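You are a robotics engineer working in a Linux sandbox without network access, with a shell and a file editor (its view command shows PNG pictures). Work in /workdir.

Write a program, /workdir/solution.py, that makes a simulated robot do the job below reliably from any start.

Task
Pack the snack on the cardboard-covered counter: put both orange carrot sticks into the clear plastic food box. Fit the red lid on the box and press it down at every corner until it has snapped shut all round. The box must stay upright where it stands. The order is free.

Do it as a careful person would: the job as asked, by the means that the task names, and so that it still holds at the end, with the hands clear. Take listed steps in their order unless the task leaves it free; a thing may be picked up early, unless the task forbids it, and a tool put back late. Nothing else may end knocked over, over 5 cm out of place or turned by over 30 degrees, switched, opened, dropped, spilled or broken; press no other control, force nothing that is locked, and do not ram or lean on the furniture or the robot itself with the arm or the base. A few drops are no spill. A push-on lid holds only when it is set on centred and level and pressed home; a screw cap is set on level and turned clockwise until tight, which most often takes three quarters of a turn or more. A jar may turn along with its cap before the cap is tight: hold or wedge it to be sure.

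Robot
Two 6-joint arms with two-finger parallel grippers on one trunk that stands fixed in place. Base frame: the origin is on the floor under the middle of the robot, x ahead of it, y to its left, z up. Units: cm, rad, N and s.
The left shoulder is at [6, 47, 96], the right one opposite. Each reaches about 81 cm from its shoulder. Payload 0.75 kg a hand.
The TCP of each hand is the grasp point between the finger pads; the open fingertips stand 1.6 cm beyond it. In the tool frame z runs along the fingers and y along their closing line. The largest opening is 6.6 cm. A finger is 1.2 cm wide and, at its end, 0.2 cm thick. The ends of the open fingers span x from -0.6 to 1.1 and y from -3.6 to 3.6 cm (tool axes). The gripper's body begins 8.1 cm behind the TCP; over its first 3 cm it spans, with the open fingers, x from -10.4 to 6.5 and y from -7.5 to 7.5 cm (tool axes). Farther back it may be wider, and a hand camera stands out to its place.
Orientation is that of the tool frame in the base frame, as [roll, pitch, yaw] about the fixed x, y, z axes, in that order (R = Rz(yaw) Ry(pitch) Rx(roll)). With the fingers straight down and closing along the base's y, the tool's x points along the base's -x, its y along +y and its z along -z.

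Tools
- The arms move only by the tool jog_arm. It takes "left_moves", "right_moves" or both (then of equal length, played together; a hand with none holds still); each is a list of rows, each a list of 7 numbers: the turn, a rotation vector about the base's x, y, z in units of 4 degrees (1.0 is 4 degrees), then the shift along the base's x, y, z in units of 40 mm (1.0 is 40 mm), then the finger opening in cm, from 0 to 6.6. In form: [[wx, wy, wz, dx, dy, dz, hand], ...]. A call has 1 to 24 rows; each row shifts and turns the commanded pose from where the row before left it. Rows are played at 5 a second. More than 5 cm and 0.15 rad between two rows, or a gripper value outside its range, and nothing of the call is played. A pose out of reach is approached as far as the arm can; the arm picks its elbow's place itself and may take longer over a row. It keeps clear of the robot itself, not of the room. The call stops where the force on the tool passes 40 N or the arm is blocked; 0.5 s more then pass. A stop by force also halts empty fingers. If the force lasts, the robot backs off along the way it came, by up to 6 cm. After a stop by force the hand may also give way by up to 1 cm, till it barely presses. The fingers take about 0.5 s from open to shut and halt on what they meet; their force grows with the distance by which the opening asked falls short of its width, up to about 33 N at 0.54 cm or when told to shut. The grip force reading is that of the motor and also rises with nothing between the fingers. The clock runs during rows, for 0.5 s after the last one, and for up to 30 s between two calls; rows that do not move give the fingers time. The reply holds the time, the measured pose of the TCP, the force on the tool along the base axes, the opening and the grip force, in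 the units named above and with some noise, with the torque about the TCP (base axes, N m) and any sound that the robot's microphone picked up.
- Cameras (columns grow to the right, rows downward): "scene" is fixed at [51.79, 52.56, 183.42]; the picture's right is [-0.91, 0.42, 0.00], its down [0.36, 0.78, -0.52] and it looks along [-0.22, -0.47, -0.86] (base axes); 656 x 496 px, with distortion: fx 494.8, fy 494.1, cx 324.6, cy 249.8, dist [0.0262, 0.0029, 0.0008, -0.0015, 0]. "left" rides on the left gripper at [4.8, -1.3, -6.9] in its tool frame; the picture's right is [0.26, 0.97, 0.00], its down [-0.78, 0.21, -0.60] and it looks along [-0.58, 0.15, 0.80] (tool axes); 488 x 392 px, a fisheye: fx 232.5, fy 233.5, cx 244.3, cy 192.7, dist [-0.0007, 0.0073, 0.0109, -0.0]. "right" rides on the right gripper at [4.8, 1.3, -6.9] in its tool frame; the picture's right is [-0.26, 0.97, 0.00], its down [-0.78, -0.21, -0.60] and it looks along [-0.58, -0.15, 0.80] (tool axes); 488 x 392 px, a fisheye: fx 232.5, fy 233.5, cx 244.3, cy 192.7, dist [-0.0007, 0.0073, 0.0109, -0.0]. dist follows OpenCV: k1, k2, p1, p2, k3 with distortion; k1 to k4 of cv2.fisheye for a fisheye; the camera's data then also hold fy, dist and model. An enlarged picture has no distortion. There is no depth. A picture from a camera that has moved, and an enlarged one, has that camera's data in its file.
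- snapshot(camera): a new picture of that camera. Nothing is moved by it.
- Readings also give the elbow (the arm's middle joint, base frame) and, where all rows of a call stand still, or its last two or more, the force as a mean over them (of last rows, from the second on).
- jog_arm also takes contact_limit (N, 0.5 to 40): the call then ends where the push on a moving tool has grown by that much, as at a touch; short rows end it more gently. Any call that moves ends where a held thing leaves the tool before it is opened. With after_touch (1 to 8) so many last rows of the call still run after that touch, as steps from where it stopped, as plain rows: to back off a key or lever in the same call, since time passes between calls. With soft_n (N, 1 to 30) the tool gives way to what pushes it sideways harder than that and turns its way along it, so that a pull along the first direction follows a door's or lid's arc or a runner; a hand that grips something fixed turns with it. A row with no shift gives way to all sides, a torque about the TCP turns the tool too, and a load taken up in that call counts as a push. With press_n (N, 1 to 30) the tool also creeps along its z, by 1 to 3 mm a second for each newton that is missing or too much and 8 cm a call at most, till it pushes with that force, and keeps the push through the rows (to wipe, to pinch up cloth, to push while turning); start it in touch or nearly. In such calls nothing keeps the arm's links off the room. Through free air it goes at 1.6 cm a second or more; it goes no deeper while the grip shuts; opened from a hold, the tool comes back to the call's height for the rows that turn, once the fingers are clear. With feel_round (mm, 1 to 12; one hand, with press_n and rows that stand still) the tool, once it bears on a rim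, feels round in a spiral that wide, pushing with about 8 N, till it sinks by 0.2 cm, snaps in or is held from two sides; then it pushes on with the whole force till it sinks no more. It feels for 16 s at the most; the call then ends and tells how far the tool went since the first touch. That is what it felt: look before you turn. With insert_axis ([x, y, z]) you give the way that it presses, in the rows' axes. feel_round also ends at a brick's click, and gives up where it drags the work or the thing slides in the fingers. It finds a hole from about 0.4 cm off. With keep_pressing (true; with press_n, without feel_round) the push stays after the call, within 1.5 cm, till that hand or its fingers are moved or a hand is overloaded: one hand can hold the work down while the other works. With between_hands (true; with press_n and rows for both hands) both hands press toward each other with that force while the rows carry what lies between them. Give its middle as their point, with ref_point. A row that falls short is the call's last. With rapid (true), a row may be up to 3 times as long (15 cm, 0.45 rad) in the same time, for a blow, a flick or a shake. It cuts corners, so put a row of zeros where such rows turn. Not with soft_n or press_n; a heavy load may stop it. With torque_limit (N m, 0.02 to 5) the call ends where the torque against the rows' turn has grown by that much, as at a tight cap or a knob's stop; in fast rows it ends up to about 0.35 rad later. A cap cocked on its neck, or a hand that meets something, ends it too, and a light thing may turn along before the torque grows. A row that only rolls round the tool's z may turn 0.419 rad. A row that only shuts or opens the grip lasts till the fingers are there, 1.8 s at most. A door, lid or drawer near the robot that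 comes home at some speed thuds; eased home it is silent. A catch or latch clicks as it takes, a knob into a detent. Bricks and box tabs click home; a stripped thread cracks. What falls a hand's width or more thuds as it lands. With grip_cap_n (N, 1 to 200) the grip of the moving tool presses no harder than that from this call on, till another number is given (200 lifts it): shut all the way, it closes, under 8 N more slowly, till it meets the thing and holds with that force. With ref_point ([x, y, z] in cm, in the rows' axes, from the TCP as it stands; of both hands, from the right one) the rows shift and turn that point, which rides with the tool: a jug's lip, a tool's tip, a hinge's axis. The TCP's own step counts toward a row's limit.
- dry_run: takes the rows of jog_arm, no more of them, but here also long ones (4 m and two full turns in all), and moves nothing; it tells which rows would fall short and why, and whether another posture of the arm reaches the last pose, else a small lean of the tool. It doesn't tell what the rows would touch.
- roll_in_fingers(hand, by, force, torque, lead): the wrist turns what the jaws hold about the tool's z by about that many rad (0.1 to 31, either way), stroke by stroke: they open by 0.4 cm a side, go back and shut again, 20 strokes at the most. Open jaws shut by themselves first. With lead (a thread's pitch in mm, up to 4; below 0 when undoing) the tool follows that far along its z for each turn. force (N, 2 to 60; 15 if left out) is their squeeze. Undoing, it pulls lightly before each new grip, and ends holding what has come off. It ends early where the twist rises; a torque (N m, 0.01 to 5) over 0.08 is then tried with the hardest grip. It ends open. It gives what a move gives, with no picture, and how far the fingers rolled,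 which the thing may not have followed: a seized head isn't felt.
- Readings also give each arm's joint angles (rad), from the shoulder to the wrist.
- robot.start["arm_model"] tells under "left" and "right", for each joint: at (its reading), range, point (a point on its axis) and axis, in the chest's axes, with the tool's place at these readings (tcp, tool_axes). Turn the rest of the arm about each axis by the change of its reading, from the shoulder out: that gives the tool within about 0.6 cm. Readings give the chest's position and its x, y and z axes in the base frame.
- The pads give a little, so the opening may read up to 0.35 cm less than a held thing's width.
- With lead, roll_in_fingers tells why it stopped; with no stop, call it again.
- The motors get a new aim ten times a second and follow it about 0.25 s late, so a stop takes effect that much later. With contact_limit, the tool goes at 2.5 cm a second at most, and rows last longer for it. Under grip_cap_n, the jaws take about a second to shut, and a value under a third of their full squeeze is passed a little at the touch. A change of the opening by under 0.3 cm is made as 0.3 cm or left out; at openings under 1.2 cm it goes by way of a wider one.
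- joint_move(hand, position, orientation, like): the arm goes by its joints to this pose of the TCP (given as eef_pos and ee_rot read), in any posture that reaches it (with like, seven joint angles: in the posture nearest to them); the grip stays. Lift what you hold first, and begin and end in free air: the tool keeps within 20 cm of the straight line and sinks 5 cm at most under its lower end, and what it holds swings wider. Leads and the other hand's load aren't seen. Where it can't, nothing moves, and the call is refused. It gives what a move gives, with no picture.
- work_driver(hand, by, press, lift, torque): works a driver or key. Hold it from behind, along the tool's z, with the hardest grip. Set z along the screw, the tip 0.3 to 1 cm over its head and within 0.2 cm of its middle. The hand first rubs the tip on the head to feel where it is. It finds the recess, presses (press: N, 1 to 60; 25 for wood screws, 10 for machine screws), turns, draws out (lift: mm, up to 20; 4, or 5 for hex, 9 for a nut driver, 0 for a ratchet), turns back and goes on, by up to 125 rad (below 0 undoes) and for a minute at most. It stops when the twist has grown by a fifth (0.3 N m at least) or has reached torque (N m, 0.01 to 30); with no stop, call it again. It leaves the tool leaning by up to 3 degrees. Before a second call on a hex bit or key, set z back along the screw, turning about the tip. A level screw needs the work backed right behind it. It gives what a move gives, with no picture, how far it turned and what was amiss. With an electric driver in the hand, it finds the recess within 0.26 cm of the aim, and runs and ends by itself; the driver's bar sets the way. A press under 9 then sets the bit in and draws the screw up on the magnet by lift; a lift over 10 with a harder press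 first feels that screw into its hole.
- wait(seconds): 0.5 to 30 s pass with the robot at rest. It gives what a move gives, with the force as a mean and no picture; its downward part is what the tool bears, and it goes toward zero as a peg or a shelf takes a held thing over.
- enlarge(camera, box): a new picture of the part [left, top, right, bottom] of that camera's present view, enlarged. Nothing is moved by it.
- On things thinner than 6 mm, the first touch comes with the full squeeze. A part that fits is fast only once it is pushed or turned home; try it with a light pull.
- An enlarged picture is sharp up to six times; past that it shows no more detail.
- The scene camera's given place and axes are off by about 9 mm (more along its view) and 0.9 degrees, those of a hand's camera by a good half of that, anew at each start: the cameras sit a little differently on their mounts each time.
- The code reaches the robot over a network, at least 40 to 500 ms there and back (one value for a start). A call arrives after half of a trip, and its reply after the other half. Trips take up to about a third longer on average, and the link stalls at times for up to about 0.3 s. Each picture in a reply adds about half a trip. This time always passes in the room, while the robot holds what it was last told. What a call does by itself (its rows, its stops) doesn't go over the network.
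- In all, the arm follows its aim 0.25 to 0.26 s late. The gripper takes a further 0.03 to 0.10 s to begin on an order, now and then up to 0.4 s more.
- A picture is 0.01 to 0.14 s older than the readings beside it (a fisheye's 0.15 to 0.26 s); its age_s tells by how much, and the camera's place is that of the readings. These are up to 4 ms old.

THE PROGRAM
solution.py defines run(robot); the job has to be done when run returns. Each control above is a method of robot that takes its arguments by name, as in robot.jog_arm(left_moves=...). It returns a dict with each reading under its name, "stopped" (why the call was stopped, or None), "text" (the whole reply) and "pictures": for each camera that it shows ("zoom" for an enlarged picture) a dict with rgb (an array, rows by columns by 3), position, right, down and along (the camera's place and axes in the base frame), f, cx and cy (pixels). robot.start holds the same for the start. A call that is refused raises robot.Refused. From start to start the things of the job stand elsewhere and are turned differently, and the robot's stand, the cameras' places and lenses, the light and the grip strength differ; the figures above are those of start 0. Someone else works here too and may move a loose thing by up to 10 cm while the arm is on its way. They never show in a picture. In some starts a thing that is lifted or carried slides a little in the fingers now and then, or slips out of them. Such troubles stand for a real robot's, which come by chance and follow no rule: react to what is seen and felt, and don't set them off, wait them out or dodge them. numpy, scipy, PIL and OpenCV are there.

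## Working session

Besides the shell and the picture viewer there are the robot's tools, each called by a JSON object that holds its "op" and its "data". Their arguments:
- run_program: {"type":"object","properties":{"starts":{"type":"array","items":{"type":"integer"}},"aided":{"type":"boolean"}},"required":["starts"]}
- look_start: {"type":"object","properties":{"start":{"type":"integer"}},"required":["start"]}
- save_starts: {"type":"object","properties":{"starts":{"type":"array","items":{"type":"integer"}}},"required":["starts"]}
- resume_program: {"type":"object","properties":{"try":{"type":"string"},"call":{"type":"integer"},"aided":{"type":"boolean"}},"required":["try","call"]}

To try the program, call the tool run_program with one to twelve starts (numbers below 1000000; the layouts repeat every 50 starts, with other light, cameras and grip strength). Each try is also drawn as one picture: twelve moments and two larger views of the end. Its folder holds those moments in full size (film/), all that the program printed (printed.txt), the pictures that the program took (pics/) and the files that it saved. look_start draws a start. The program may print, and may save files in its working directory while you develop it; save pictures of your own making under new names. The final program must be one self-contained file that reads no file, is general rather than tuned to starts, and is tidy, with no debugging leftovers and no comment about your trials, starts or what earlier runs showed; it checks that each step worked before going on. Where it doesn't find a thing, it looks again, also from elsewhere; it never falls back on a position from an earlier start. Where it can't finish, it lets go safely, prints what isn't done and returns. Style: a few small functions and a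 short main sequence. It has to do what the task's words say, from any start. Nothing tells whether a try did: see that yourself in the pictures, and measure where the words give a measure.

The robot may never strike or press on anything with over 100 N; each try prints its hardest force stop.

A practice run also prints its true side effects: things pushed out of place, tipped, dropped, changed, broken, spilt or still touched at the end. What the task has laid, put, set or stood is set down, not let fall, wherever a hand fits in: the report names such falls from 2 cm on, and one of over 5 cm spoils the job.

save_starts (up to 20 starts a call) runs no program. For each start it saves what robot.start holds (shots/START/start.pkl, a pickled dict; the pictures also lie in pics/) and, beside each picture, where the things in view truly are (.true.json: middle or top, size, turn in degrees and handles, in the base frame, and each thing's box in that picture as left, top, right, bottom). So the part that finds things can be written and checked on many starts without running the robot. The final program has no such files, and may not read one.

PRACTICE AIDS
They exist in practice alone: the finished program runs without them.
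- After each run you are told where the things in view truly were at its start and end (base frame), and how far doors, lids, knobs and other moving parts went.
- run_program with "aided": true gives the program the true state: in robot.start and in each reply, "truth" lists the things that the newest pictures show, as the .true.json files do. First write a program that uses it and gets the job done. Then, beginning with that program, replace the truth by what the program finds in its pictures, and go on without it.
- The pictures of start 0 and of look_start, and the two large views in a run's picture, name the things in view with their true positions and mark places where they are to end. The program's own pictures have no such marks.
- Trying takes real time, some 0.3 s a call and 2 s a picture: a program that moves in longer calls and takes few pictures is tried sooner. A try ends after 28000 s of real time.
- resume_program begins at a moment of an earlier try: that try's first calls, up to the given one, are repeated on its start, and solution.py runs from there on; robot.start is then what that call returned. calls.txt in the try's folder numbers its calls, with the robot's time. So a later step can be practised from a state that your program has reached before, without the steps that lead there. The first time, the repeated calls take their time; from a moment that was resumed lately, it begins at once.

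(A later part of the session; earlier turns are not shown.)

```bash
cd /workdir; diff solution.py final_v2.py && echo same; cat src/b_arm.py
```

```text
same


# ---------------------------------------------------------------- arms

DOWN = turn('y', 180)
JOINTS = [0, 1, 3, 4, 5, 6]  # the reading of the third joint is a placeholder
LEVER = np.array([1, 1, 1, 8, 8, 8])  # weighs turns against shifts


def finger_section(depth):
    """The corners of both fingers at that depth behind their tips, as they let go of a carrot stick."""
    half = min(0.95 + 0.49 * depth, 2.6 + 0.15 * depth)
    return block((-0.33 * depth, 1 + 0.37 * depth), (-half, half), [TIP - depth])


BODY = np.vstack([block((-3.5, 3.5), np.linspace(-7.5, 7.5, 9), [-8.1]),  # of the gripper, with its camera
                  block((4, 6.3), (-2.3, 2.3), (-6.3, -8.2)), block((-10.4, -6.5), (-2.5, 2.5), [-8.1])])
HAND = np.vstack([BODY, *map(finger_section, np.linspace(0, 7, 15))])


class Arm:
    """One arm: its kinematics, its moves and the camera on its hand."""

    def __init__(self, robot, side):
        self.robot, self.side = robot, side
        model, chest = robot.start['arm_model'][side], [0, 0, robot.start['chest position'][2]]
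        self.zero, self.limits, axes, points = (np.array(model[k])[JOINTS] for k in ('at', 'range', 'axis', 'point'))
        self.axes, self.points = axes / norm(axes, axis=1, keepdims=True), points + chest
        tool_axes = Rotation.from_matrix(np.transpose(model['tool_axes'])).as_matrix()
        self.home = pose(np.add(model['tcp'], chest), tool_axes)
        self.limits[[2, 4], 0] = 0.6, 0.05  # keeps elbow and wrist bent
        self.shoulder = self.points[1]
        self.slack = np.array([0.002, 0.012, 0.006, 0.003, 0.003, 0.003])  # by how much each joint trails
        self.way = np.zeros(6)  # in which direction each joint last moved
        self.skew = np.eye(3)  # turns the hand as read into the hand as its camera finds it
        self.grip, self.width, self.snapped = OPEN, 0, False
        self.aside = 0  # how far round a thing the camera goes to look at it (rad)
        self.hull, self.source = HAND, None  # the hand with what it holds, and the tool's pose to put that back
        self.read(robot.start)
        self.mount, self.mount_quality = np.eye(4), 0
        self.calibrate(robot.start['pictures'][side])

    def read(self, reply):
        """Take over the readings of a reply."""
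        position, angles = reply[self.side + '_eef_pos'], reply[self.side + '_ee_rot']
        self.reading = pose(position, Rotation.from_euler('xyz', angles).as_matrix())
        self.joints = np.array(reply[self.side + '_joint angles'])[JOINTS]
        self.opening = reply[self.side + '_opening']
        self.resting = reply[self.side + '_force'][2] > 14  # more than the joints' friction explains
        self.snapped |= 'heard: snap' in reply['text']
        return reply

    def skewed(self, T):
        return pose(T[:3, 3], self.skew @ T[:3, :3])

    @property
    def pose(self):
        return self.skewed(self.reading)

    def forward(self, joints):
        """The tool's pose and its Jacobian."""
        T, axes, points = np.eye(4), [], []
        for axis, point, angle in zip(self.axes, self.points, joints - self.zero):
            axes.append(T[:3, :3] @ axis)
            points.append(apply(T, point))
            R = cv2.Rodrigues(axis * angle)[0]
            T = T @ pose(point - R @ point, R)
        T = T @ self.home
        return T, np.c_[np.cross(axes, T[:3, 3] - points), axes].T

    def solve(self, goal, joints, margin):
        """The joint angles next to the given ones that come nearest to goal, and the miss."""
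        goal = pose(goal[:3, 3], self.skew.T @ goal[:3, :3])
        low, high = (self.limits + [margin, -margin]).T
        for _ in range(40):
            T, J = self.forward(joints)
            error, J = difference(T, goal) * LEVER, J * LEVER[:, None]
            for _ in range(2):  # the second time without the joints that run into a limit
                step = np.linalg.solve(J.T @ J + 0.1 * np.eye(6), J.T @ error)
                J = J * ~((joints <= low) & (step < 0) | (joints >= high) & (step > 0))
            joints = np.clip(joints + step / max(1, 4 * np.abs(step).max()), low, high)
            if norm(step) < 1e-4:
                break
        return joints, norm(error)

    def posture(self, goal, margin=0.15):
        """The usual joint angles for goal, and the miss."""
        found = []
        for roll in (0, 2, -2):
            found.append(self.solve(goal, np.array([self.zero[0], 0, 1.3, 0, 1.3, roll]), margin))
            if found[-1][1] < 0.1:
                break
        return min(found, key=lambda entry: entry[1])

    def trace(self, joints, poses, stride, margin=0.05):
        """Joint angles and miss at each point of the straight ways from pose to pose."""
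        path = [self.solve(poses[0], joints, -0.5)]
        for start, goal in zip(poses, poses[1:]):
            route = difference(start, goal)
            count = int(max(norm(route[:3]), 25 * norm(route[3:])) / stride) + 1
            for k in range(1, count + 1):
                path.append(self.solve(moved(start, route * k / count), path[-1][0], margin))
        return zip(*path)

    def follows(self, poses, spare):
        """Whether the tool can go straight from pose to pose, with that much of the wrist's roll to spare."""
        joints, miss = self.posture(poses[0])
        if miss > 0.1:
            return False
        path, misses = self.trace(joints, poses, 4, 0.15)
        return max(misses) < 0.3 and np.abs(path)[:, 5].max() < self.limits[5, 1] - spare

    def distance(self, T):
        """Distance from the shoulder, seen from above."""
        return norm(T[:2, 3] - self.shoulder[:2])

    def stretch(self, goal):
        """Distance from the shoulder to the wrist at that pose."""
        return norm((goal @ shift(z=-20))[:3, 3] - self.shoulder)

    def play(self, steps, **options):
        """Play steps (shift, turn) of the commanded pose, split to fit the limits of a row."""
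        rows = []
        for step in steps:
            count = int(max(norm(step[:3]) / 4.8, norm(step[3:]) / 0.145)) + 1
            rows += [[*np.degrees(step[3:]) / 4 / count, *step[:3] / 4 / count, self.grip]] * count
        for i in range(0, len(rows), 24):
            moves = {self.side + '_moves': np.array(rows[i:i + 24]).tolist()}
            stopped = self.read(self.robot.jog_arm(**moves, **options))['stopped']
            if stopped:
                self.way = np.zeros(6)
                raise Trouble(f'the {self.side} arm was stopped: {stopped}')

    def go(self, *goals, stride=3.0, **options):
        """Move straight through goals, leading each joint by its slack; how far each falls short."""
        path, _ = self.trace(self.joints, [self.pose, *goals], stride)
        aims = [path[0] + self.way * self.slack]
        for here, there in zip(path, path[1:]):
            self.way = np.where(np.abs(there - here) > 4e-4, np.sign(there - here), self.way)
            aims += [q + self.way * self.slack for q in ([here, there] if len(aims) == 1 else [there])]
        aims = [self.forward(q)[0] for q in aims]
        try:
            self.play([difference(a, b) for a, b in zip(aims, aims[1:])], **options)
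        except Trouble as trouble:
            if 'force' not in str(trouble) or self.joints[2] > 0.9 or stride < 0.8:
                raise
            # With the elbow nearly straight, the joints' friction reads as a large force: go on more slowly.
            rest = path[norm(np.subtract(path[:-1], self.joints), axis=1).argmin() + 1:]
            return self.go(*(self.skewed(self.forward(q)[0]) for q in rest), stride=stride / 2)
        return (path[-1] - self.solve(self.pose, self.joints, -0.5)[0]) * self.way

    def settle(self, goal, within=0.1, stride=1.2, corrections=3):
        """Go to goal and correct until the readings show it, learning the joints' slack."""
        self.go(goal, stride=stride)
        for _ in range(corrections):
            if self.resting or norm(difference(self.pose, goal) * [1, 1, 1, 10, 10, 10]) < within:
                break
            self.slack = np.clip(self.slack + 0.4 * self.go(goal), 0.001, 0.024)

    def lifted(self, T):
        """The tool's pose, raised if need be until the hand and what it holds are above the things."""
        return raised(T, max(0, RIM + 3.5 - apply(T, self.hull)[:, 2].min()))

    def travel(self, goal, grip=None):
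        """Rise above the things, cross over (by the joints if a straight way fails) and come down on goal."""
        if self.lifted(self.pose)[2, 3] > self.pose[2, 3] + 0.5:
            self.go(self.lifted(self.pose))
        self.grip = self.grip if grip is None else grip
        route, last = [self.lifted(goal)], self.posture(self.lifted(goal), 0.05)[0]
        path, misses = self.trace(self.joints, [self.pose, *route], 4)
        if max(misses) > 1.5 or np.abs(path[-1] - last).max() > 0.3:
            steps = np.linspace(path[0], last, int(np.abs(last - path[0]).max() / 0.11) + 2)
            route = [self.lifted(self.skewed(self.forward(q)[0])) for q in steps[1:]]
        self.go(*route, goal, stride=4)

    def fingers(self, opening):
        self.grip = opening
        self.play([np.zeros(6)] * 3)

    def park(self):
        rest = shift(20, self.shoulder[1], 114) @ turn('y', -15) @ DOWN
        if apart(self.pose, rest) > 4:
            self.travel(rest, OPEN)

    def leaning(self, target, lean, bearing=None):
        """The tool at target, pointing down and away from the shoulder (or along bearing)."""
        x, y, _ = target - self.shoulder
        bearing = np.degrees(np.arctan2(y, x)) if bearing is None else bearing
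        return shift(*target) @ turn('ZY', (bearing, -lean)) @ DOWN

    def tipped(self, T, offset):
        """T, tipped outward about its origin until the arm is long enough for T @ offset."""
        axis = np.cross(T[:3, 3] - self.shoulder, [0, 0, 1])
        poses = [moved(T, np.r_[0, 0, 0, angle * axis / norm(axis)]) for angle in np.arange(0, 1.2, 0.04)]
        return next((T for T in poses if self.stretch(T @ offset) < 57.8), poses[-1])

    def face(self, T, distance, grip=None):
        """Go to where the camera sees T's origin past the fingers, with the tool turned much like T."""
        side = np.sign(self.shoulder[1])
        back = pose(-np.array([4.8, -1.3 * side, -6.9]) - distance * np.array([-0.36, 0.1 * side, 0.93]))
        self.travel(self.tipped(moved(T, np.r_[0, 0, 0, 0, 0, side * self.aside]), back) @ back, grip)

    def calibrate(self, picture):
        """Find how the camera sits on the hand from the open fingers in its picture."""
        tool, quality = fit(View(picture), FINGERS, self.reading, 1.2, (0.5, 0.5, 0.7, 0.4, 0.4, 0.4))
        if quality >= self.mount_quality:
            self.mount, self.mount_quality = inv(tool) @ self.reading, quality

    def look(self):
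        """A picture from the hand's camera, once the arm is at rest."""
        self.read(self.robot.wait(seconds=0.5))
        picture = self.robot.snapshot(camera=self.side)['pictures'][self.side]
        if self.mount_quality < 0.5 and self.opening > OPEN - 0.1:
            self.calibrate(picture)
        return View(picture, self.pose @ self.mount @ inv(self.reading))

    def locate(self, shape, guess, wanted=lambda T: True, least=0.28):
        """Find a thing around guess. Box and lid stand level on the counter, so they show how the hand is skewed."""
        for T, merit in sightings(self.look(), shape, guess[:2, 3], (13, 13)):
            if merit > least and wanted(T):
                break
        else:
            raise Trouble(f'the {self.side} camera does not find the {shape.name}')
        T = T if T[:2, 0] @ guess[:2, 0] > 0 else T @ turn('z', 180)
        if shape is CARROT:
            return level(T)
        in_hand, skew = inv(self.pose) @ T, level(T)[:3, :3] @ T[:3, :3].T @ self.skew
        if skew[2, 2] > np.cos(np.radians(13)) and (shape is BOX or T[2, 3] < RIM - 1.5):
            self.skew = skew
        elif shape is BOX:
            raise Trouble('the box does not seem to stand level')
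        return self.pose @ in_hand

    def examine(self, shape, guess, wanted=lambda T: True):
        """Look at a thing from close by, and again if it was not in the middle of the picture."""
        for _ in range(3):
            self.face(self.leaning(guess[:3, 3], -10), 25, OPEN)
            before, guess = guess, self.locate(shape, guess, wanted, 0.45 if shape is BOX else 0.35)
            if apart(before, guess) < 5:
                break
        return guess

    def close_in(self, shape, T, tools):
        """Go through tool poses given in a thing's frame, measuring the thing anew at each but the last."""
        reach, doubt = 3, (1, 1, 0.5, 2, 2, 3) if shape is CARROT else (1, 1, 1, 3, 3, 3)
        for tool in tools[:-1]:
            self.settle(T @ tool, within=0.3, stride=2)
            T, quality = fit(self.look(), shape, T, reach, doubt)
            if quality < 0.4:
                raise Trouble(f'the {shape.name} is not seen where it was')
            reach, doubt = 0.6, np.multiply(doubt, 0.45)
        self.settle(T @ tools[-1])
        return T

    def approach(self, shape, T, hold, gaps):
        """Bring the opened fingers to a thing along their own direction."""
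        self.travel(T @ hold @ shift(z=-gaps[0]), 3.2)
        self.close_in(shape, T, [hold @ shift(z=-gap) for gap in gaps])

    def press(self, force, rub=None):
        """Sink straight down until the hand, or what it holds, bears with that force; then rub along a shift."""
        before, options = self.joints, dict(press_n=force, insert_axis=[0, 0, -1])
        for _ in range(4):
            height = self.pose[2, 3]
            self.play([np.zeros(6)] * 10, **options)
            if self.pose[2, 3] > height - 0.2:
                break
        self.way = np.where(np.abs(self.joints - before) > 0.004, np.sign(self.joints - before), self.way)
        if rub is not None:
            self.go(shift(*rub) @ self.pose, stride=0.15, **options)

    def take(self, shape, hold, width):
        """Grip the thing between the fingers, where it has that width, and lift it."""
        self.hull = np.vstack([HAND, apply(inv(hold), np.vstack(shape.parts))])
        self.source, self.width = self.pose, width
        self.fingers(0)
        self.go(raised(self.pose, 4), stride=1.5)
        self.check_grip(shape)

    def check_grip(self, shape):
        if abs(self.opening - self.width) > 0.25:
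            raise Trouble(f'the {shape.name} is not held properly')

    def let_go(self, opening):
        self.hull, self.source = HAND, None
        self.fingers(opening)

    def release(self, opening):
        """Open the fingers and draw them back without lifting what lies between them."""
        self.let_go(opening)
        self.go(raised(self.pose @ shift(z=-2), -0.4), self.pose @ shift(z=-5), stride=1)

    def set_down(self, tool):
        """Lower what the hand holds onto the counter, which it meets at about that pose of the tool."""
        if apart(self.pose, tool) > 1.5:
            self.travel(raised(tool, 1.5))
        self.settle(raised(tool, 1.5))
        self.press(4)

    def watch(self, box):
        """Aim the camera at the box from the side; a function that takes enlarged pictures in the box's frame."""
        self.face(self.leaning(box[:3, 3], 27, -94 * np.sign(self.shoulder[1])), 31, OPEN)
        box = self.locate(BOX, box)
        view = self.look()
        corners = view.pixels(apply(box, block((-10.5, 10.5), (-6.5, 6.5), (-6, 6))))
        frame = np.clip([corners.min(0), corners.max(0)], 0, view.rgb.shape[1::-1]).astype(int).ravel().tolist()

        def zoom(origin):
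            picture = self.robot.enlarge(camera=self.side, box=frame)['pictures']['zoom']
            return View(picture, inv(origin) @ view.correction)

        box, quality = fit(zoom(np.eye(4)), BOX, box, 0.8)
        if quality < 0.5:
            raise Trouble(f'the {self.side} camera does not see the box clearly')
        return lambda: zoom(box)
```

```bash
cd /workdir; cat src/c_task.py
```

```text
# ---------------------------------------------------------------- plans

def room_around(box, points):
    """How far points keep from the box."""
    p = apply(inv(box), points)
    return np.maximum(outside(p, *BOX.size), p[:, 2])


def room_within(p):
    """How far points in the box's frame that reach into it keep from its walls."""
    wall = outside(p, 7.55, 3.95, 2) - 0.09 * np.minimum(p[:, 2], 0)
    gaps = np.array([-wall, p[:, 2] + 0.5 * np.maximum(wall - 1.5, 0)])
    return norm(np.maximum(gaps, 0), axis=0) + np.minimum(gaps.max(0), 0)


def plan_stick(arm, stick, box, goal, floor, fixed_hold=None):
    """The tool in the stick's frame, and the stick in the frame of a box at goal, as near to floor as can be."""
    def poses(x, ends):
        along, roll, pitch, u, v, height, *angles = x
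        hold = (shift(along, 0, 0.028 * abs(roll) + 0.009 * abs(pitch) - 1.1) @ turn('XYZ', (roll, pitch, ends[0]))
                @ DOWN @ shift(-0.5, 0, -TIP))
        laid = shift(u, v, floor + 0.55 + height) @ turn('ZYX', np.add(angles, [ends[1], 0, 0])) @ shift(z=0.55)
        return hold if fixed_hold is None else fixed_hold, laid

    def misfit(x, ends):
        """How far x is from the plain way, and by how much it lacks reach or room."""
        hold, laid = poses(x, ends)
        pick, place = stick @ hold, goal @ laid @ hold
        body = apply(pick, BODY)
        taking = np.r_[57.6 - arm.stretch(pick), 4 - abs(x[0]), 2.8 - abs(x[2]) / 10,
                       room_around(box, apply(pick, HAND)) - 1,
                       body[:, 2] - COUNTER - np.clip(body[:, 0] - stick[0, 3] + 6, 2, 6)]
        laying = np.r_[57.9 - arm.stretch(place), 59.6 - arm.stretch(raised(place, 6 - x[5])), 3.5 - x[5],
                       room_within(apply(laid @ hold, HAND)) - 0.6, room_within(apply(laid, STICK[::5])) - 0.6,
                       apply(laid, np.vstack([apply(hold, HAND), STICK[::5]]))[:, 2] - floor + 0.1]
        return np.r_[x / scales, 10 * np.minimum(np.r_[taking * (fixed_hold is None), laying], 0)]

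    scales, plans = np.array([4, 5, 30, 2, 2, 0.4, 15, 25, 25]), []
    for ends in product((0, 180) if fixed_hold is None else [0], (0, 180)):
        result = least_squares(misfit, 0.1 * scales, method='lm', x_scale=scales, max_nfev=600, args=[ends])
        hold, laid = poses(result.x, ends)
        joints, misses = zip(arm.posture(stick @ hold), arm.posture(goal @ laid @ hold))
        if max(misses) < 0.6 and result.fun[len(scales):].min() > -8:
            plans.append((result.cost + 10 * sum(misses) + 0.2 * sum(q[5] ** 2 for q in joints), hold, laid))
    if not plans:
        raise Trouble(f'the {arm.side} arm finds no way to lay the carrot stick in the box')
    return min(plans, key=lambda plan: plan[0])[1:]


def lid_hold(swing, along, flip):
    """The tool in the lid's frame, pinching its -y side between the rim's top and the skirt's lower edge."""
    return (shift(along, -3.7, 0) @ turn('x', 53) @ DOWN @ shift(0, -0.95, 0.55 - 0.5 * abs(np.sin(np.radians(swing))))
            @ turn('YZ', (swing, flip)) @ shift(-0.5, 0, -TIP))


def hooking(arm, box):
    """The lid's way onto the box, in the box's frame: tilted, it is hooked over one end, then over the far side."""
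    end = np.sign(apply(inv(box), arm.shoulder)[0])
    stages = [(0.6, 0.8, 4.6, 10, 5), (0.6, 0.8, 3, 10, 5), (-0.1, 0.8, 3, 10, 5), (-0.5, 0.8, 2.2, 10, 0),
              (-0.45, -0.15, 2.1, 10, 0), (-0.45, -0.6, 1.75, 9.5, 0)]
    return [shift(end * x, y, z) @ turn('xy', (-tilt, end * dip)) for x, y, z, tilt, dip in stages]


def passable(arm, tools, box, spare=0.1):
    """Whether the tool can go straight from pose to pose, with its body clear of box and counter."""
    body = np.vstack([apply(T, BODY) for T in tools])
    return (max(map(arm.stretch, tools)) < 58.2 and room_around(box, body).min() > 2
            and body[:, 2].min() > COUNTER - 1 and arm.follows(tools, spare))


def plan_lid(arm, lid, goal, box):
    """The plainest way to move the lid to goal: both poses, turned end for end as needed, and the hold."""
    ways = product((0, 10, -10, 20, -20, 28, -28), (0, 2, -2, 3.5, -3.5), (180, 0), (0, 180), (0, 180))
    ways = sorted(ways, key=lambda way: abs(way[0]) / 5 + abs(way[1]) + (way[2] == 0))
    for (straight, spare), (swing, along, flip, *ends) in product([(True, 0.4), (False, 0.4), (False, 0.1)], ways):
        hold, start, end = lid_hold(swing, along, flip), lid @ turn('z', ends[0]), goal @ turn('z', ends[1])
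        over = end @ hooking(arm, end)[0] @ hold
        tools = [start @ hold @ shift(z=-5), start @ hold, raised(start @ hold, 9), raised(over, 3), over, end @ hold]
        if all(passable(arm, part, box, spare) for part in ([tools] if straight else [tools[:2], tools[3:]])):
            return start, end, hold
    raise Trouble(f'the {arm.side} arm finds no way to hold the lid')


# ---------------------------------------------------------------- steps

def sticks_in(view, box):
    """The orange area in the box, counted in carrot sticks."""
    orange, cells = view.plan('orange', raised(box, FLOOR + 0.6)[:3, 3], (9, 9))
    return np.sum((orange > 0.5) & (outside(apply(inv(box), cells), *BOX.size) < 0)) * CELL ** 2 / 14


def take_stick(arm, stick, hold):
    """Grip a carrot stick with the fingertips on the counter, which tells its height best."""
    arm.approach(CARROT, stick, raised(hold, 1), (7, 1.8, 0))
    arm.press(3)
    arm.take(CARROT, hold, 1.12)


def see_box_below(view, box):
    """Measure the partly hidden box; a fit to one of its inner outlines shows by a wrong height."""
    sight = (box - view.pose)[:3, 3]
    guesses = box, shift(*sight * (RIM - box[2, 3]) / sight[2]) @ box
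    fits = [fit(view, BOX, guess, 1.1, (0.5, 0.5, 0.15, 0.5, 0.5, 0.7)) for guess in guesses]
    for box, quality in sorted(fits, key=lambda entry: -entry[1]):
        if quality > 0.23 and abs(box[2, 3] - RIM) < 1.2:
            return box
    raise Trouble('the box is not seen where it was')


def lay_stick(arm, stick, box, floor):
    """Pick up a carrot stick and lay it in the box, at the height of floor."""
    hold, laid = plan_stick(arm, stick, box, box, floor)
    take_stick(arm, stick, hold)
    aim = pose(box[:3, 3], (box @ laid @ hold)[:3, :3])
    arm.face(min((aim @ shift(-2, aside) for aside in (10, -10)), key=arm.distance), 24)
    box = arm.locate(BOX, box)
    held, quality = fit(arm.look(), CARROT, arm.pose @ inv(hold), 2, (1.5, 0.2, 0.3, 3, 6, 3))
    if quality < 0.2:
        raise Trouble('the carrot stick is not seen in the fingers')
    hold, laid = plan_stick(arm, stick, box, box, floor, inv(held) @ arm.pose)
    arm.travel(box @ raised(laid @ hold, 9))
    arm.settle(box @ raised(laid @ hold, 9), within=0.3, corrections=1)
    arm.settle(see_box_below(arm.look(), box) @ laid @ hold)
    arm.check_grip(CARROT)
    arm.let_go(1.65)
    if arm.opening < 1.55:  # fingers that jam between the walls would lift the box
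        arm.fingers(0)
        arm.go(raised(arm.pose, 1))
        arm.fingers(1.65)
    arm.go(arm.pose @ shift(z=-10), stride=1.5)


def pass_stick(arm, stick, box):
    """Set a carrot stick down beside the box, where the other arm reaches it; its new pose."""
    x, y, _ = arm.shoulder - box[:3, 3]
    spot = shift(*box[:2, 3], stick[2, 3] + 4.85) @ turn('z', np.degrees(np.arctan2(y, x)) + 90) @ shift(y=-13.5)
    hold, laid = plan_stick(arm, stick, box, spot, FLOOR)
    take_stick(arm, stick, hold)
    arm.set_down(spot @ laid @ hold)
    arm.release(3.6)
    return level(spot @ laid)


def take_lid(arm, lid, hold, width=1.93):
    arm.approach(LID, lid, hold, (7, 2.5, 1, 0))
    arm.take(LID, hold, width)


def move_by_flap(arm, lid, goals, tilt, box):
    """Take a lid that lies on its back by an end flap and bring it to one of the goals; whether one is in reach."""
    for goal, end, side in product(goals, (1, -1), (1, -1)):
        hold = shift(8.35 * end, -0.4 * side, -1.9) @ turn('XZ', (tilt * side, -90 * side)) @ shift(-0.5, 0, -TIP)
        ways = [[T @ hold @ shift(z=-6), T @ hold, raised(T @ hold, 8)] for T in (lid, goal)]
        if room_around(box, apply(goal, CAP)).min() > 3 and all(passable(arm, way, box) for way in ways):
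            take_lid(arm, lid, hold, 0.3)
            arm.set_down(goal @ hold)
            return True
    return False


def turn_lid_over(arm, lid, spot, box):
    """Lean the lid on its side at spot and let it down onto its flaps; if it is hemmed in, only move it to spot."""
    places = [shift(spot[0, 3], spot[1, 3] + aside * np.sign(spot[1, 3] - box[1, 3]), COUNTER) for aside in (0, 4, 8)]
    leaning = [T @ shift(6, 0, 5.2) @ turn('ZX', (90 * side, 63 * side)) for T in places for side in (1, -1)]
    lying = [T @ turn('ZX', (90 * side, 180)) for T in places for side in (1, -1)]
    if move_by_flap(arm, lid, leaning, 44, box):
        arm.let_go(2.4)
        arm.go(shift(x=-10) @ arm.pose, stride=1)
    elif move_by_flap(arm, lid, lying, 0, box):
        arm.release(3.6)


def see_lid(view, guess, reach):
    """Measure the lid in a picture from the watching hand."""
    lid, quality = fit(view, LID, guess, reach, reach * np.array([1, 1, 1, 3, 3, 3]))
    if quality < 0.5:
        raise Trouble('the lid is not seen above the box')
    return lid


def hook_lid(arm, zoom, box, held):
    """Steer the held lid onto the box by the other hand's pictures; its pose in the box's frame."""
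    way = hooking(arm, box)
    arm.travel(box @ raised(way[0], 1.4) @ inv(held))
    arm.check_grip(LID)
    view = zoom()
    lid = see_lid(view, inv(box) @ arm.pose @ held, 2.5)
    seen, quality = fit(view, BOX, np.eye(4), 0.6, (0.3, 0.3, 0.02, 0.1, 0.1, 1))
    if quality < 0.3 or apart(seen, np.eye(4)) > 0.3:
        raise Trouble('the box is not seen where it was')
    for goal, within, corrections in zip(way, (0.4, 0.22, *[np.inf] * 4), (3, 3, 1, 1, 1, 0)):
        for _ in range(6):
            before = arm.pose @ held
            arm.settle(before @ inv(lid) @ goal @ inv(held), 0.08, 0.7, corrections)
            lid = see_lid(zoom(), lid @ inv(before) @ arm.pose @ held, 0.8)
            if norm(difference(lid, goal) * [1, 1, 0.4, 4, 4, 6]) < within:
                break
        if norm(difference(lid, goal) * [0.5, 0.5, 1, 8, 15, 10]) > 0.9:
            raise Trouble('the lid has caught on the box')
    return lid


def press(arm, lid, x, y, force, rub=None):
    """Press down on a point of the lid with the shut fingertips; the lid's pose."""
    tip = shift(-1, 0, -TIP)
    above = arm.tipped(arm.leaning(apply(lid, np.array([x, y, 4.5])), 15), tip) @ tip
    arm.travel(above, 0)
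    lid = arm.close_in(LID, lid, [raised(inv(lid) @ above, height) for height in (0, -3.9)])
    arm.press(force, rub)
    arm.go(raised(arm.pose, 5), stride=1.5)
    return lid


def level_lid(arm, zoom, box):
    """Rub the lid toward where it still rests on the rim, until it has dropped in all round."""
    lid = see_lid(zoom(), shift(z=SEATED + 0.3), 1.2)
    for length in (0.7, 0.9, 1.1):
        if 2.3 < slope(lid) < 10:
            rub = length * lid[:3, :2] @ lid[2, :2] / norm(lid[2, :2])
            press(arm, box @ lid, 0, 0, 1.5, box[:2, :3] @ rub)
            lid = see_lid(zoom(), shift(*rub / 2) @ lid, 1.2)
    if slope(lid) > 2.3 or lid[2, 3] > SEATED + 0.7:
        raise Trouble('the lid does not sit level on the box')


def slide_back(arm, lid, stand):
    """Draw the shut box toward where it stood, pressing behind its middle so that it does not tip; the lid's pose."""
    way = (stand - lid)[:2, 3] / apart(lid, stand)
    length = min(apart(lid, stand), 4)
    lid = press(arm, lid, *-2 * way @ lid[:2, :2], 6, length * way)
    return arm.examine(LID, shift(*length * way) @ lid)


class Job:
    """The steps of the job, and what is known so far."""

    def __init__(self, robot):
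        self.robot, self.arms = robot, [Arm(robot, 'left'), Arm(robot, 'right')]
        self.failures = Trouble, robot.Refused, ValueError, cv2.error  # the last two: a fit with nothing in view
        self.box = self.witness = None  # the box, and the arm that last measured it
        self.stand = None  # where the box stood before the lid touched it
        self.lid_spot = None  # where the lid last lay on the counter
        self.stick = None  # the carrot stick whose turn it is
        self.packed, self.seated = 0, False

    def call(self, T, *goals):
        """The arm that best reaches T, and the goals too if it can; the other one makes way."""
        arm, other = sorted(self.arms, key=lambda arm: max([arm.distance(T) + 4, *map(arm.distance, goals)]))
        other.park()
        return arm

    def overviews(self):
        """Pictures of the work area: from the fixed camera, then from both hands."""
        for arm in self.arms:
            arm.park()
        yield View(self.robot.snapshot(camera='scene')['pictures']['scene'])
        for y in (12, -12, 35, -35):
            arm = self.call(shift(y=y))
            arm.face(arm.leaning(np.array([42, y, COUNTER]), 0), 36, OPEN)
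            yield arm.look()

    def guesses(self, shape):
        """Where a thing may be: where it was last measured, then where the overviews show it."""
        known = self.box if shape is BOX else self.stick if shape is CARROT else None
        if known is not None:
            yield known
        for view in self.overviews():
            yield from [level(T) for T, merit in sightings(view, shape, (42, 4), (22, 46)) if merit > 0.1][:4]

    def find(self, shape, wanted=lambda T: True):
        """Look for a thing and measure it from close by; the arm that did, and the thing's pose."""
        for guess in filter(wanted, self.guesses(shape)):
            try:
                goal = self.box if shape is CARROT or self.lid_spot is None else self.lid_spot
                arm = self.call(guess, guess if shape is BOX else goal)
                if shape is not BOX and arm is not self.witness and not self.on_box(shape, guess):
                    self.box, self.witness = arm.examine(BOX, self.box), arm
                return arm, arm.examine(shape, guess, wanted)
            except Trouble as trouble:
                print(f'Looking further, as {trouble}.')
        raise Trouble(f'no {shape.name} is found')

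    def on_box(self, shape, T):
        return outside(apply(inv(self.box), T[:3, 3]), *BOX.size) < shape.size[1] - 0.9

    def pack_stick(self):
        """Put one carrot stick into the box; True once both are seen in it."""
        self.witness, self.box = self.find(BOX)
        seen = sticks_in(self.witness.look(), self.box)
        self.packed = max(self.packed, int(seen > 0.3))
        if seen > (0.7 if self.packed >= 2 else 1.7):  # one may lie on the other
            return True
        try:
            arm, self.stick = self.find(CARROT, lambda T: not self.on_box(CARROT, T))
        except Trouble:
            if seen > 1.15 or self.packed >= 2:  # none is left outside, and the box's wall may hide them
                return True
            raise
        if arm.distance(self.box) > 66.5:
            self.stick = pass_stick(arm, self.stick, self.box)
        else:
            lay_stick(arm, self.stick, self.box, FLOOR + (1.1 if self.packed else 0.2))
            self.stick, self.packed = None, self.packed + 1
        return False

    def seat_lid(self):
        """Set the lid on the box; a lid that lies on it askew is first taken off again."""
        arm, lid = self.find(LID)
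        if lid[2, 2] < 0:
            turn_lid_over(arm, lid, lid if self.lid_spot is None else self.lid_spot, self.box)
            raise Trouble('the lid lay on its back')
        if self.on_box(LID, lid) and self.lid_spot is not None:
            lid, spot, hold = plan_lid(arm, lid, self.lid_spot, self.box)
            take_lid(arm, lid, hold)
            arm.source = spot @ hold
            raise Trouble('the lid did not sit right')
        self.lid_spot = level(lid)
        lid, box, hold = plan_lid(arm, lid, self.box, self.box)
        zoom = self.arms[arm is self.arms[0]].watch(box)
        take_lid(arm, lid, hold)
        hook_lid(arm, zoom, box, inv(hold))
        self.stand = box if self.stand is None else self.stand
        for listener in self.arms:
            listener.snapped = False
        arm.release(4.3)
        level_lid(arm, zoom, box)
        self.seated = True

    def snapped(self):
        """Whether a snap has been heard since the lid was set on."""
        return self.stand is not None and any(arm.snapped for arm in self.arms)

    def shut_lid(self):
        """Press the lid until it snaps, slide the box back if it has crept, and press at every corner."""
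        arm = self.call(self.box)
        lid = arm.examine(LID, raised(self.box, SEATED))
        for force in (12, 20, 26):
            if not self.snapped():
                lid = press(arm, lid, 0, 0, force)
        if self.snapped() and apart(lid, self.stand) > 2.5:
            lid = slide_back(arm, lid, self.stand)
        for x, y in ((1, 1), (-1, -1), (1, -1), (-1, 1)):
            lid = press(arm, lid, 5.2 * x, 1.8 * y, 8)
        if not self.snapped():
            self.seated = False
            raise Trouble('the lid does not snap')
        arm.examine(LID, lid, lambda T: T[2, 3] > RIM - 2 and slope(T) < 15)  # the box still stands upright

    def close_box(self):
        """Set the lid on, unless it sits there already, and press it shut."""
        if not (self.seated or self.snapped()):
            self.seat_lid()
        self.shut_lid()
        return True

    def clear(self):
        """Set down what is held and take the hands away."""
        self.witness = None
        for arm in self.arms * 2:
            try:
                if arm.source is not None and arm.opening > 0.1:
                    arm.set_down(arm.source)
                    arm.release(3.6)
                elif arm.lifted(arm.pose)[2, 3] > arm.pose[2, 3] + 1:
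                    arm.go(arm.pose @ shift(z=-4), stride=1.5)
                arm.hull, arm.source = HAND, None
                arm.park()
            except self.failures as trouble:
                print(f'The {arm.side} hand is not yet clear: {trouble}.')

    def persist(self, step, tries=9):
        """Repeat a step until it tells that it is done; after a failure the cameras look from elsewhere."""
        failed = 0
        for _ in range(tries):
            for arm in self.arms:
                arm.aside = (0, -0.22, 0.15)[failed % 3]
            try:
                if step():
                    return True
            except self.failures as trouble:
                print(f'A step has failed: {trouble}.')
                failed += 1
                self.clear()
        return False


def run(robot):
    job = Job(robot)
    packed = job.persist(job.pack_stick)
    shut = packed and job.persist(job.close_box)
    job.clear()
    if shut:
        print('Done: both carrot sticks are in the box, and the lid has snapped shut.')
    elif not packed:
        print('Not done: the carrot sticks are not both in the box, and the lid is not on.')
    elif not job.snapped():
        print('Not done: the lid is not shut on the box.')
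    else:
        print('Not done: the lid has snapped, but it is not yet pressed and checked at every corner.')
```

```bash
cd /workdir; cat src/a_vision.py
```

```text
"""Pack two carrot sticks into the clear box, set the red lid on it and press it shut.

The fixed camera tells roughly where things are; the hands' cameras measure them by fitting
their outlines. One hand hooks the lid over the rim while the other hand's camera watches.
A step that fails is tried again after the hands have set down what they hold.

Poses are 4x4 matrices in the base frame (cm). A thing's frame lies in the middle of its
top, x along its length.
"""
from collections import namedtuple
from itertools import product

import cv2
import numpy as np
from numpy.linalg import inv, norm
from scipy.optimize import least_squares
from scipy.spatial.transform import Rotation

COUNTER = 91.5  # height of the counter
RIM = COUNTER + 6.1  # top of the box
FLOOR = -5.95  # inside bottom of the box, from its rim
SEATED = 0.8  # top of the lid above the rim when it sits on the box
TIP = 1.57  # fingertips beyond the TCP
OPEN = 6.6  # largest opening of the fingers
CELL = 0.2  # grid of the plan views


class Trouble(Exception):
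    """A step that did not work."""


# ---------------------------------------------------------------- geometry

def pose(position=(0, 0, 0), rotation=np.eye(3)):
    T = np.eye(4)
    T[:3, :3], T[:3, 3] = rotation, position
    return T


def shift(x=0, y=0, z=0):
    return pose((x, y, z))


def turn(axes, degrees):
    return pose(rotation=Rotation.from_euler(axes, degrees, degrees=True).as_matrix())


def twist(v):
    """The pose for a shift and a rotation vector."""
    return pose(v[:3], cv2.Rodrigues(np.array(v[3:], float))[0])


def apply(T, points):
    return points @ T[:3, :3].T + T[:3, 3]


def difference(A, B):
    """Shift and rotation vector that lead from pose A to pose B, in base axes."""
    return np.r_[B[:3, 3] - A[:3, 3], cv2.Rodrigues(B[:3, :3] @ A[:3, :3].T)[0].ravel()]


def moved(T, v):
    """Pose T shifted and turned about its own origin by v, given in base axes."""
    return pose(T[:3, 3] + v[:3], twist(v)[:3, :3] @ T[:3, :3])


def raised(T, height):
    return shift(z=height) @ T


def apart(A, B):
    """Distance between two poses, seen from above."""
    return norm(A[:2, 3] - B[:2, 3])


def heading(T):
    return np.degrees(np.arctan2(T[1, 0], T[0, 0]))


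def slope(T):
    return np.degrees(np.arccos(min(1, abs(T[2, 2]))))


def level(T):
    return shift(*T[:3, 3]) @ turn('z', heading(T))


def outside(points, half_length, half_width, radius):
    """Signed distance from a rounded rectangle, seen from above."""
    q = np.abs(points[..., :2]) - [half_length - radius, half_width - radius]
    return norm(np.maximum(q, 0), axis=-1) + np.minimum(q.max(-1), 0) - radius


def ring(half_length, half_width, radius, z):
    """Points on a rounded rectangle at height z."""
    a = np.linspace(0, np.pi / 2, 6)
    corner = np.c_[half_length + radius * (np.cos(a) - 1), half_width + radius * (np.sin(a) - 1), np.full(6, z)]
    return np.vstack([corner * [x, y, 1] for x in (1, -1) for y in (1, -1)])


def block(xs, ys, zs):
    return np.array(list(product(xs, ys, zs)), float)


# parts: convex point sets; colour: the picture channel that is high inside; blur: how far off
# its edge may be seen; size: half length, half width and corner radius; tops: heights to try
Shape = namedtuple('Shape', 'name parts colour contrast blur size tops')
FLAP = block((8.3, 8.52), (-2.48, 2.48), (-0.66, -2.75))
FINGER = np.vstack([block((0, 0.98), (3.28, 3.33), [TIP]), block((-0.6, 1.68), (3.28, 4.4), [-1.5])])
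CAP = np.vstack([ring(8.5 - d, 4.89 - d, 2.98 - d, z) for d, z in ((0.52, 0), (0.21, -0.11), (0, -0.35), (0, -1.8))])
FLANGE = np.vstack([ring(8.1, 4.47, 2.5, 0), ring(8.1, 4.47, 2.5, -0.35)])
TUB = np.vstack([ring(7.72, 4.09, 2.12, -0.35), ring(7.19, 3.56, 2.12, -5.65), ring(6.89, 3.26, 1.82, -6.1)])
STICK = np.vstack([ring(5 - d, 0.585 - d, 0.3 - d, -0.55 + z * s)
                   for d, z in ((0.29, 0.54), (0.09, 0.45), (0, 0.24)) for s in (1, -1)])
LID = Shape('lid', [CAP, FLAP, FLAP * [-1, 1, 1]], 'red', 0.6, 0.1, (8.5, 4.89, 2.98), [COUNTER + 2.7, RIM + SEATED])
BOX = Shape('box', [FLANGE, TUB], 'pale', 0.06, 0.1, (8.1, 4.47, 2.5), RIM + np.array([0, 1, -1, 2, -2]))
CARROT = Shape('carrot stick', [STICK], 'orange', 0.3, 0.35, (5, 0.7, 0.2), [COUNTER + 1.1])
FINGERS = Shape('fingers', [FINGER, FINGER * [1, -1, 1]], 'dark', 0.3, 0.1, None, None)


# ---------------------------------------------------------------- pictures

def balanced(r, g, b):
    """The channels of a picture without the colour cast that shows on the cardboard."""
    cardboard = (r > 80) & (b > 0.5 * r) & (b < 0.88 * r) & (np.abs(2 * g - r - b) < 0.14 * r)
    return r, *(c * usual / np.percentile(np.append((c / r)[cardboard], usual), 40)
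                for c, usual in ((g, 0.84), (b, 0.7)))


class View:
    """A picture with its camera's pose and the colour channels that tell things apart."""

    def __init__(self, picture, correction=np.eye(4)):
        self.picture, self.correction = picture, correction
        axes = np.c_[picture['right'], picture['down'], picture['along']]
        self.pose = correction @ pose(picture['position'], Rotation.from_matrix(axes).as_matrix())
        self.rgb = cv2.GaussianBlur(picture['rgb'].astype(np.float32), (0, 0), 0.8)
        r, g, b = balanced(*self.rgb.transpose(2, 0, 1) + 8)
        self.colour = dict(pale=b / r, dark=1 - np.tanh((r / 110) ** 2),
                           red=np.tanh((np.minimum(r - 3 * g + 2 * b, 2 * (r - g)) - 18) / r / 0.3),
                           orange=np.clip(np.minimum(0.56 * r - b, 2 * (g - b) - 0.15 * r) / r / 0.2, 0, 1))
        white, near = np.minimum(g, b), np.ones((int(picture['f'] / 24) | 1,) * 2)
        streak = (white > 185) & (cv2.morphologyEx(white, cv2.MORPH_TOPHAT, near) > 25)
        self.colour['glare'] = np.where(streak, 0.9, self.colour['red'])
        opaque = (self.colour['red'] > 0.3) | (self.colour['orange'] > 0.3) | (r < 60)
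        self.colour['pale'][cv2.dilate(np.uint8(opaque), np.ones((5, 5))) > 0] = np.nan

    def pixels(self, points):
        """Where points show in the picture."""
        x, y, z = apply(inv(self.pose), points).T
        p, k = self.picture, self.picture.get('dist', np.zeros(5))
        if p.get('model') == 'fisheye':
            t = np.arctan2(np.hypot(x, y), z)
            m = t * np.polyval([*k[3::-1], 1], t * t) / (np.hypot(x, y) + 1e-9)
        else:
            z = np.maximum(z, 1e-3)
            m = np.polyval([k[1], k[0], 1], (x * x + y * y) / (z * z)) / z
        return np.c_[p['cx'] + p['f'] * x * m, p['cy'] + p.get('fy', p['f']) * y * m]

    def scale(self, point):
        """Pixels per cm at that point."""
        return self.picture['f'] / norm(point - self.pose[:3, 3])

    def plan(self, colour, centre, half):
        """A channel laid onto the level plane through centre, and the places of its cells."""
        xs, ys = (c + np.arange(-h, h, CELL) for c, h in zip(centre, half))
        grid = np.stack(np.broadcast_arrays(xs[None], ys[:, None], centre[2]), -1)
        image = cv2.GaussianBlur(self.colour[colour], (0, 0), 0.4 * CELL * self.scale(centre))
        return sample(image, self.pixels(grid.reshape(-1, 3)).reshape(len(ys), -1, 2)), grid


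def sample(image, pixels):
    u, v = np.moveaxis(pixels, -1, 0).astype(np.float32)
    return cv2.remap(image, u, v, cv2.INTER_LINEAR, borderValue=(np.nan,) * 3)


def directions(image, floor):
    """Directions of an image's slopes, with and without sign; slopes under floor fade out."""
    dy, dx = np.nan_to_num(np.gradient(image))
    dx, dy = (dx, dy) / np.sqrt(dx * dx + dy * dy + floor * floor)
    return [dx, dy, dx * dx - dy * dy, 2 * dx * dy]


def search(view, shape, centre, half):
    """The best (pose, score) matches of a level shape's border, with its top within half of centre."""
    below, band = {'pale': (0.15, 0.25), 'red': (0.8, 1.5), 'orange': (0.5, 0.7)}[shape.colour]
    n, headings = 52, np.arange(0, 180, 4)
    image, grid = view.plan(shape.colour, np.subtract(centre, [0, 0, below]), np.add(half, n * CELL))
    layers = directions(image, 0.004) if shape is BOX else [np.nan_to_num(image)]
    cells = CELL * block(range(-n, n + 1), range(-n, n + 1), [0])[:, [1, 0, 2]]
    scores = []
    for angle in headings:
        d = outside(apply(turn('z', -angle), cells), *shape.size).reshape(2 * n + 1, -1)
        inner, outer = (d < 0) & (d > -band), (d > 0) & (d < band)
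        if shape is BOX:
            kernels = [k * (inner | outer) / (inner | outer).sum() / 2 for k in directions(-d, 1e-6)]
        else:
            kernels = [inner / inner.sum() - outer / outer.sum()]
        scores.append(sum(cv2.filter2D(a, -1, k) for a, k in zip(layers, kernels))[n:-n, n:-n])
    scores, grid, found = np.array(scores), grid[n:-n, n:-n], []
    for _ in range(4 if shape is CARROT or max(half) > 20 else 2):
        k, j, i = np.unravel_index(scores.argmax(), scores.shape)
        T = shift(*grid[j, i, :2], centre[2]) @ turn('z', headings[k])
        found.append((T, scores[k, j, i]))
        scores[:, outside(apply(inv(T), grid), *((5.5, 1.1, 1) if shape is CARROT else [max(half) / 15] * 3)) < 0] = -1
    return found


def outline(shape, T, whole_flange=False):
    """Points and directions on the silhouette, in the shape's frame; T is its pose in the camera."""
    def flat(points):
        p = apply(T, points)
        return np.float32(1000 * p[:, :2] / np.maximum(p[:, 2:], 0.5))

    hulls = [part[cv2.convexHull(flat(part), returnPoints=False)[:, 0]] for part in shape.parts]
    points, ways = [], []
    for i, hull in enumerate(hulls):
        sides = np.roll(hull, -1, 0) - hull
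        ends = np.r_[0, np.cumsum(norm(sides, axis=1))]
        along = np.arange(0, ends[-1], 0.25)
        k = np.searchsorted(ends, along, 'right') - 1
        d = sides[k] / np.diff(ends)[k, None]
        p = hull[k] + d * (along - ends[k])[:, None]
        covers = [flat(h) for h in hulls[:i] + ([] if whole_flange else hulls[i + 1:])]
        seen = [all(cv2.pointPolygonTest(c, uv, False) < 0 for c in covers) for uv in flat(p).tolist()]
        points.append(p[seen])
        ways.append(d[seen])
    return np.vstack(points), np.vstack(ways)


def edges(view, shape, T, reach):
    """For each outline point: the picture's edge within reach (cm), its normal, its weight, and if it is in view."""
    points, ways = outline(shape, inv(view.pose) @ T, shape is BOX and reach < 0.25)
    at = view.pixels(apply(T, points))
    tangent = view.pixels(apply(T, points + 0.01 * ways)) - at
    tangent /= norm(tangent, axis=1, keepdims=True) + 1e-12
    normal = tangent[:, ::-1] * [1, -1]
    scale = view.scale(T[:3, 3])
    span = int(max(2, reach * scale))
    offsets = np.arange(-span - 3, span + 4)

    def across(image):
        return np.mean([sample(image, (at + a * tangent)[:, None] + offsets[:, None] * normal[:, None])
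                        for a in (-1.5, 0, 1.5)], 0)

    colour = across(view.colour[shape.colour])
    if shape is LID:  # glare can whiten the rounded edge of its top
        colour = np.where(points[:, 2:] > -0.5, across(view.colour['glare']), colour)
    drop = np.nan_to_num(colour[:, 1:-5] - colour[:, 5:-1]) / shape.contrast
    if shape.colour == 'pale':
        steep = np.nan_to_num(colour[:, 1:-3] - colour[:, 3:-1])
        if reach >= 0.25:  # the outermost of its outlines has nothing pale beyond it
            paler = np.nan_to_num(colour[:, 6:] - np.fmin.accumulate(colour[:, :5:-1], 1)[:, ::-1])
            drop = np.minimum(drop, 1) * np.clip(1 - paler / 0.04, 0.15, 1)
    else:
        rgb = across(view.rgb)
        steep = np.nan_to_num(norm(rgb[:, 1:-3] - rgb[:, 3:-1], axis=2))
        inside, beyond = np.nan_to_num(colour[:, :-6]), np.nan_to_num(colour[:, 6:])
        drop = np.minimum(drop, 1.3) * np.clip(0.4 + 3 * inside, 0, 1) * np.clip(1 - 1.5 * beyond, 0, 1)
    a, b, c = steep[:, :-2], steep[:, 1:-1], steep[:, 2:]
    weight = np.minimum(drop, 1) * ((drop > 0.15) & (b >= a) & (b > c) & (b > 0))
    merit = weight * np.abs(b) ** 0.15 * np.exp(-0.5 * (offsets[3:-3] / span) ** 2)
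    best = np.arange(len(at)), merit.argmax(1)
    offset = (offsets[3:-3] + 0.5 * (a - c) / np.minimum(a - 2 * b + c, -1e-9))[best] * (weight[best] > 0)
    return points, at + normal * offset[:, None], normal / scale, weight[best], ~np.isnan(colour).any(1)


def agreement(view, shape, T, beyond=(0, 0)):
    """How much of the outline (or of its part beyond that x and y) lies on edges in the picture, 0 to 1."""
    points, at, normal, weight, in_view = edges(view, shape, T, 1.2 * shape.blur)
    near = np.abs(((view.pixels(apply(T, points)) - at) * normal).sum(1)) < shape.blur
    part = (np.abs(points[:, :2]) >= beyond).all(1)
    return np.sum(weight * near * part) / np.sqrt(part.sum() * max(np.sum(in_view * part), 0.4 * part.sum()) + 1)


def descend(view, shape, rough, guess, reach, doubt):
    """Fit an outline from coarse to fine, at first with the rough shape."""
    def misfit(T):
        return ((view.pixels(apply(T, points)) - at) * normal).sum(1)

    T, stiffness = guess, 1 / np.r_[doubt[:3], np.radians(doubt[3:])] ** 2
    for span in np.geomspace(reach, 1.2 * shape.blur, 9)[np.r_[0, 0, 0:9]]:
        points, at, normal, weight, _ = edges(view, shape if span < 0.25 else rough, T, span)
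        for tolerance in np.maximum(shape.blur / 2, span * 0.7 ** np.arange(1, 5)):
            r = misfit(T)
            J = np.array([misfit(T @ twist(d)) - r for d in 1e-4 * np.eye(6)]) / 1e-4
            W = J * weight / (1 + (r / tolerance) ** 2) / max(shape.blur, tolerance) ** 2
            pull = W @ r + stiffness * difference(np.eye(4), inv(guess) @ T)
            T = T @ twist(-np.linalg.solve(W @ J.T + np.diag(stiffness), pull))
    return T, agreement(view, shape, T)


def fit(view, shape, guess, reach, doubt=(3, 3, 3, 10, 10, 10)):
    """The pose whose outline matches the picture, and the quality of the match (0 to 1).

    reach: how far off the guess's outline may be (cm); doubt: its spread (cm, degrees).
    The box is clear and shows several outlines, so its flange is also tried by itself.
    """
    starts = [BOX, BOX._replace(parts=[FLANGE])] if shape is BOX else [shape]
    return max((descend(view, shape, rough, guess, reach, doubt) for rough in starts), key=lambda result: result[1])


def rate(view, shape, guess, score):
    """The fitted pose of a template match, and its merit (0 to 1)."""
    T, quality = fit(view, shape, guess, 1.2, (2, 2, 0.4 if shape is CARROT else 2, 6, 6, 6))
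    if shape is BOX:  # its round corners tell it from pale slabs
        quality, score = min(quality, 2 * agreement(view, shape, T, (6.25, 2.6))), 1.6 * score
    if shape is LID:  # its flaps tell which way up it is
        quality = (quality + agreement(view, shape, T, (8, 0))) / 2
    return T, quality * min(1, 1.25 * score) / (1 + (slope(T) / (45 if shape is LID else 20)) ** 2)


def sightings(view, shape, middle, half):
    """The likely (pose, merit) of a shape within half of middle, the best first."""
    wide, found, distinct = max(half) > 20, [], []
    ways_up = [np.eye(4), shift(z=-2.7) @ turn('x', 180)] if shape is LID and not wide else [np.eye(4)]
    for top in shape.tops[:2 if wide else None]:
        matches = search(view, shape, np.r_[middle, top], half)
        found += [rate(view, shape, guess @ way, score) for guess, score in matches if score > 0.2 for way in ways_up]
    for T, merit in sorted(found, key=lambda entry: -entry[1]):
        if all(apart(T, other) > 3 for other, _ in distinct):
            distinct.append((T, merit))
    return distinct
```

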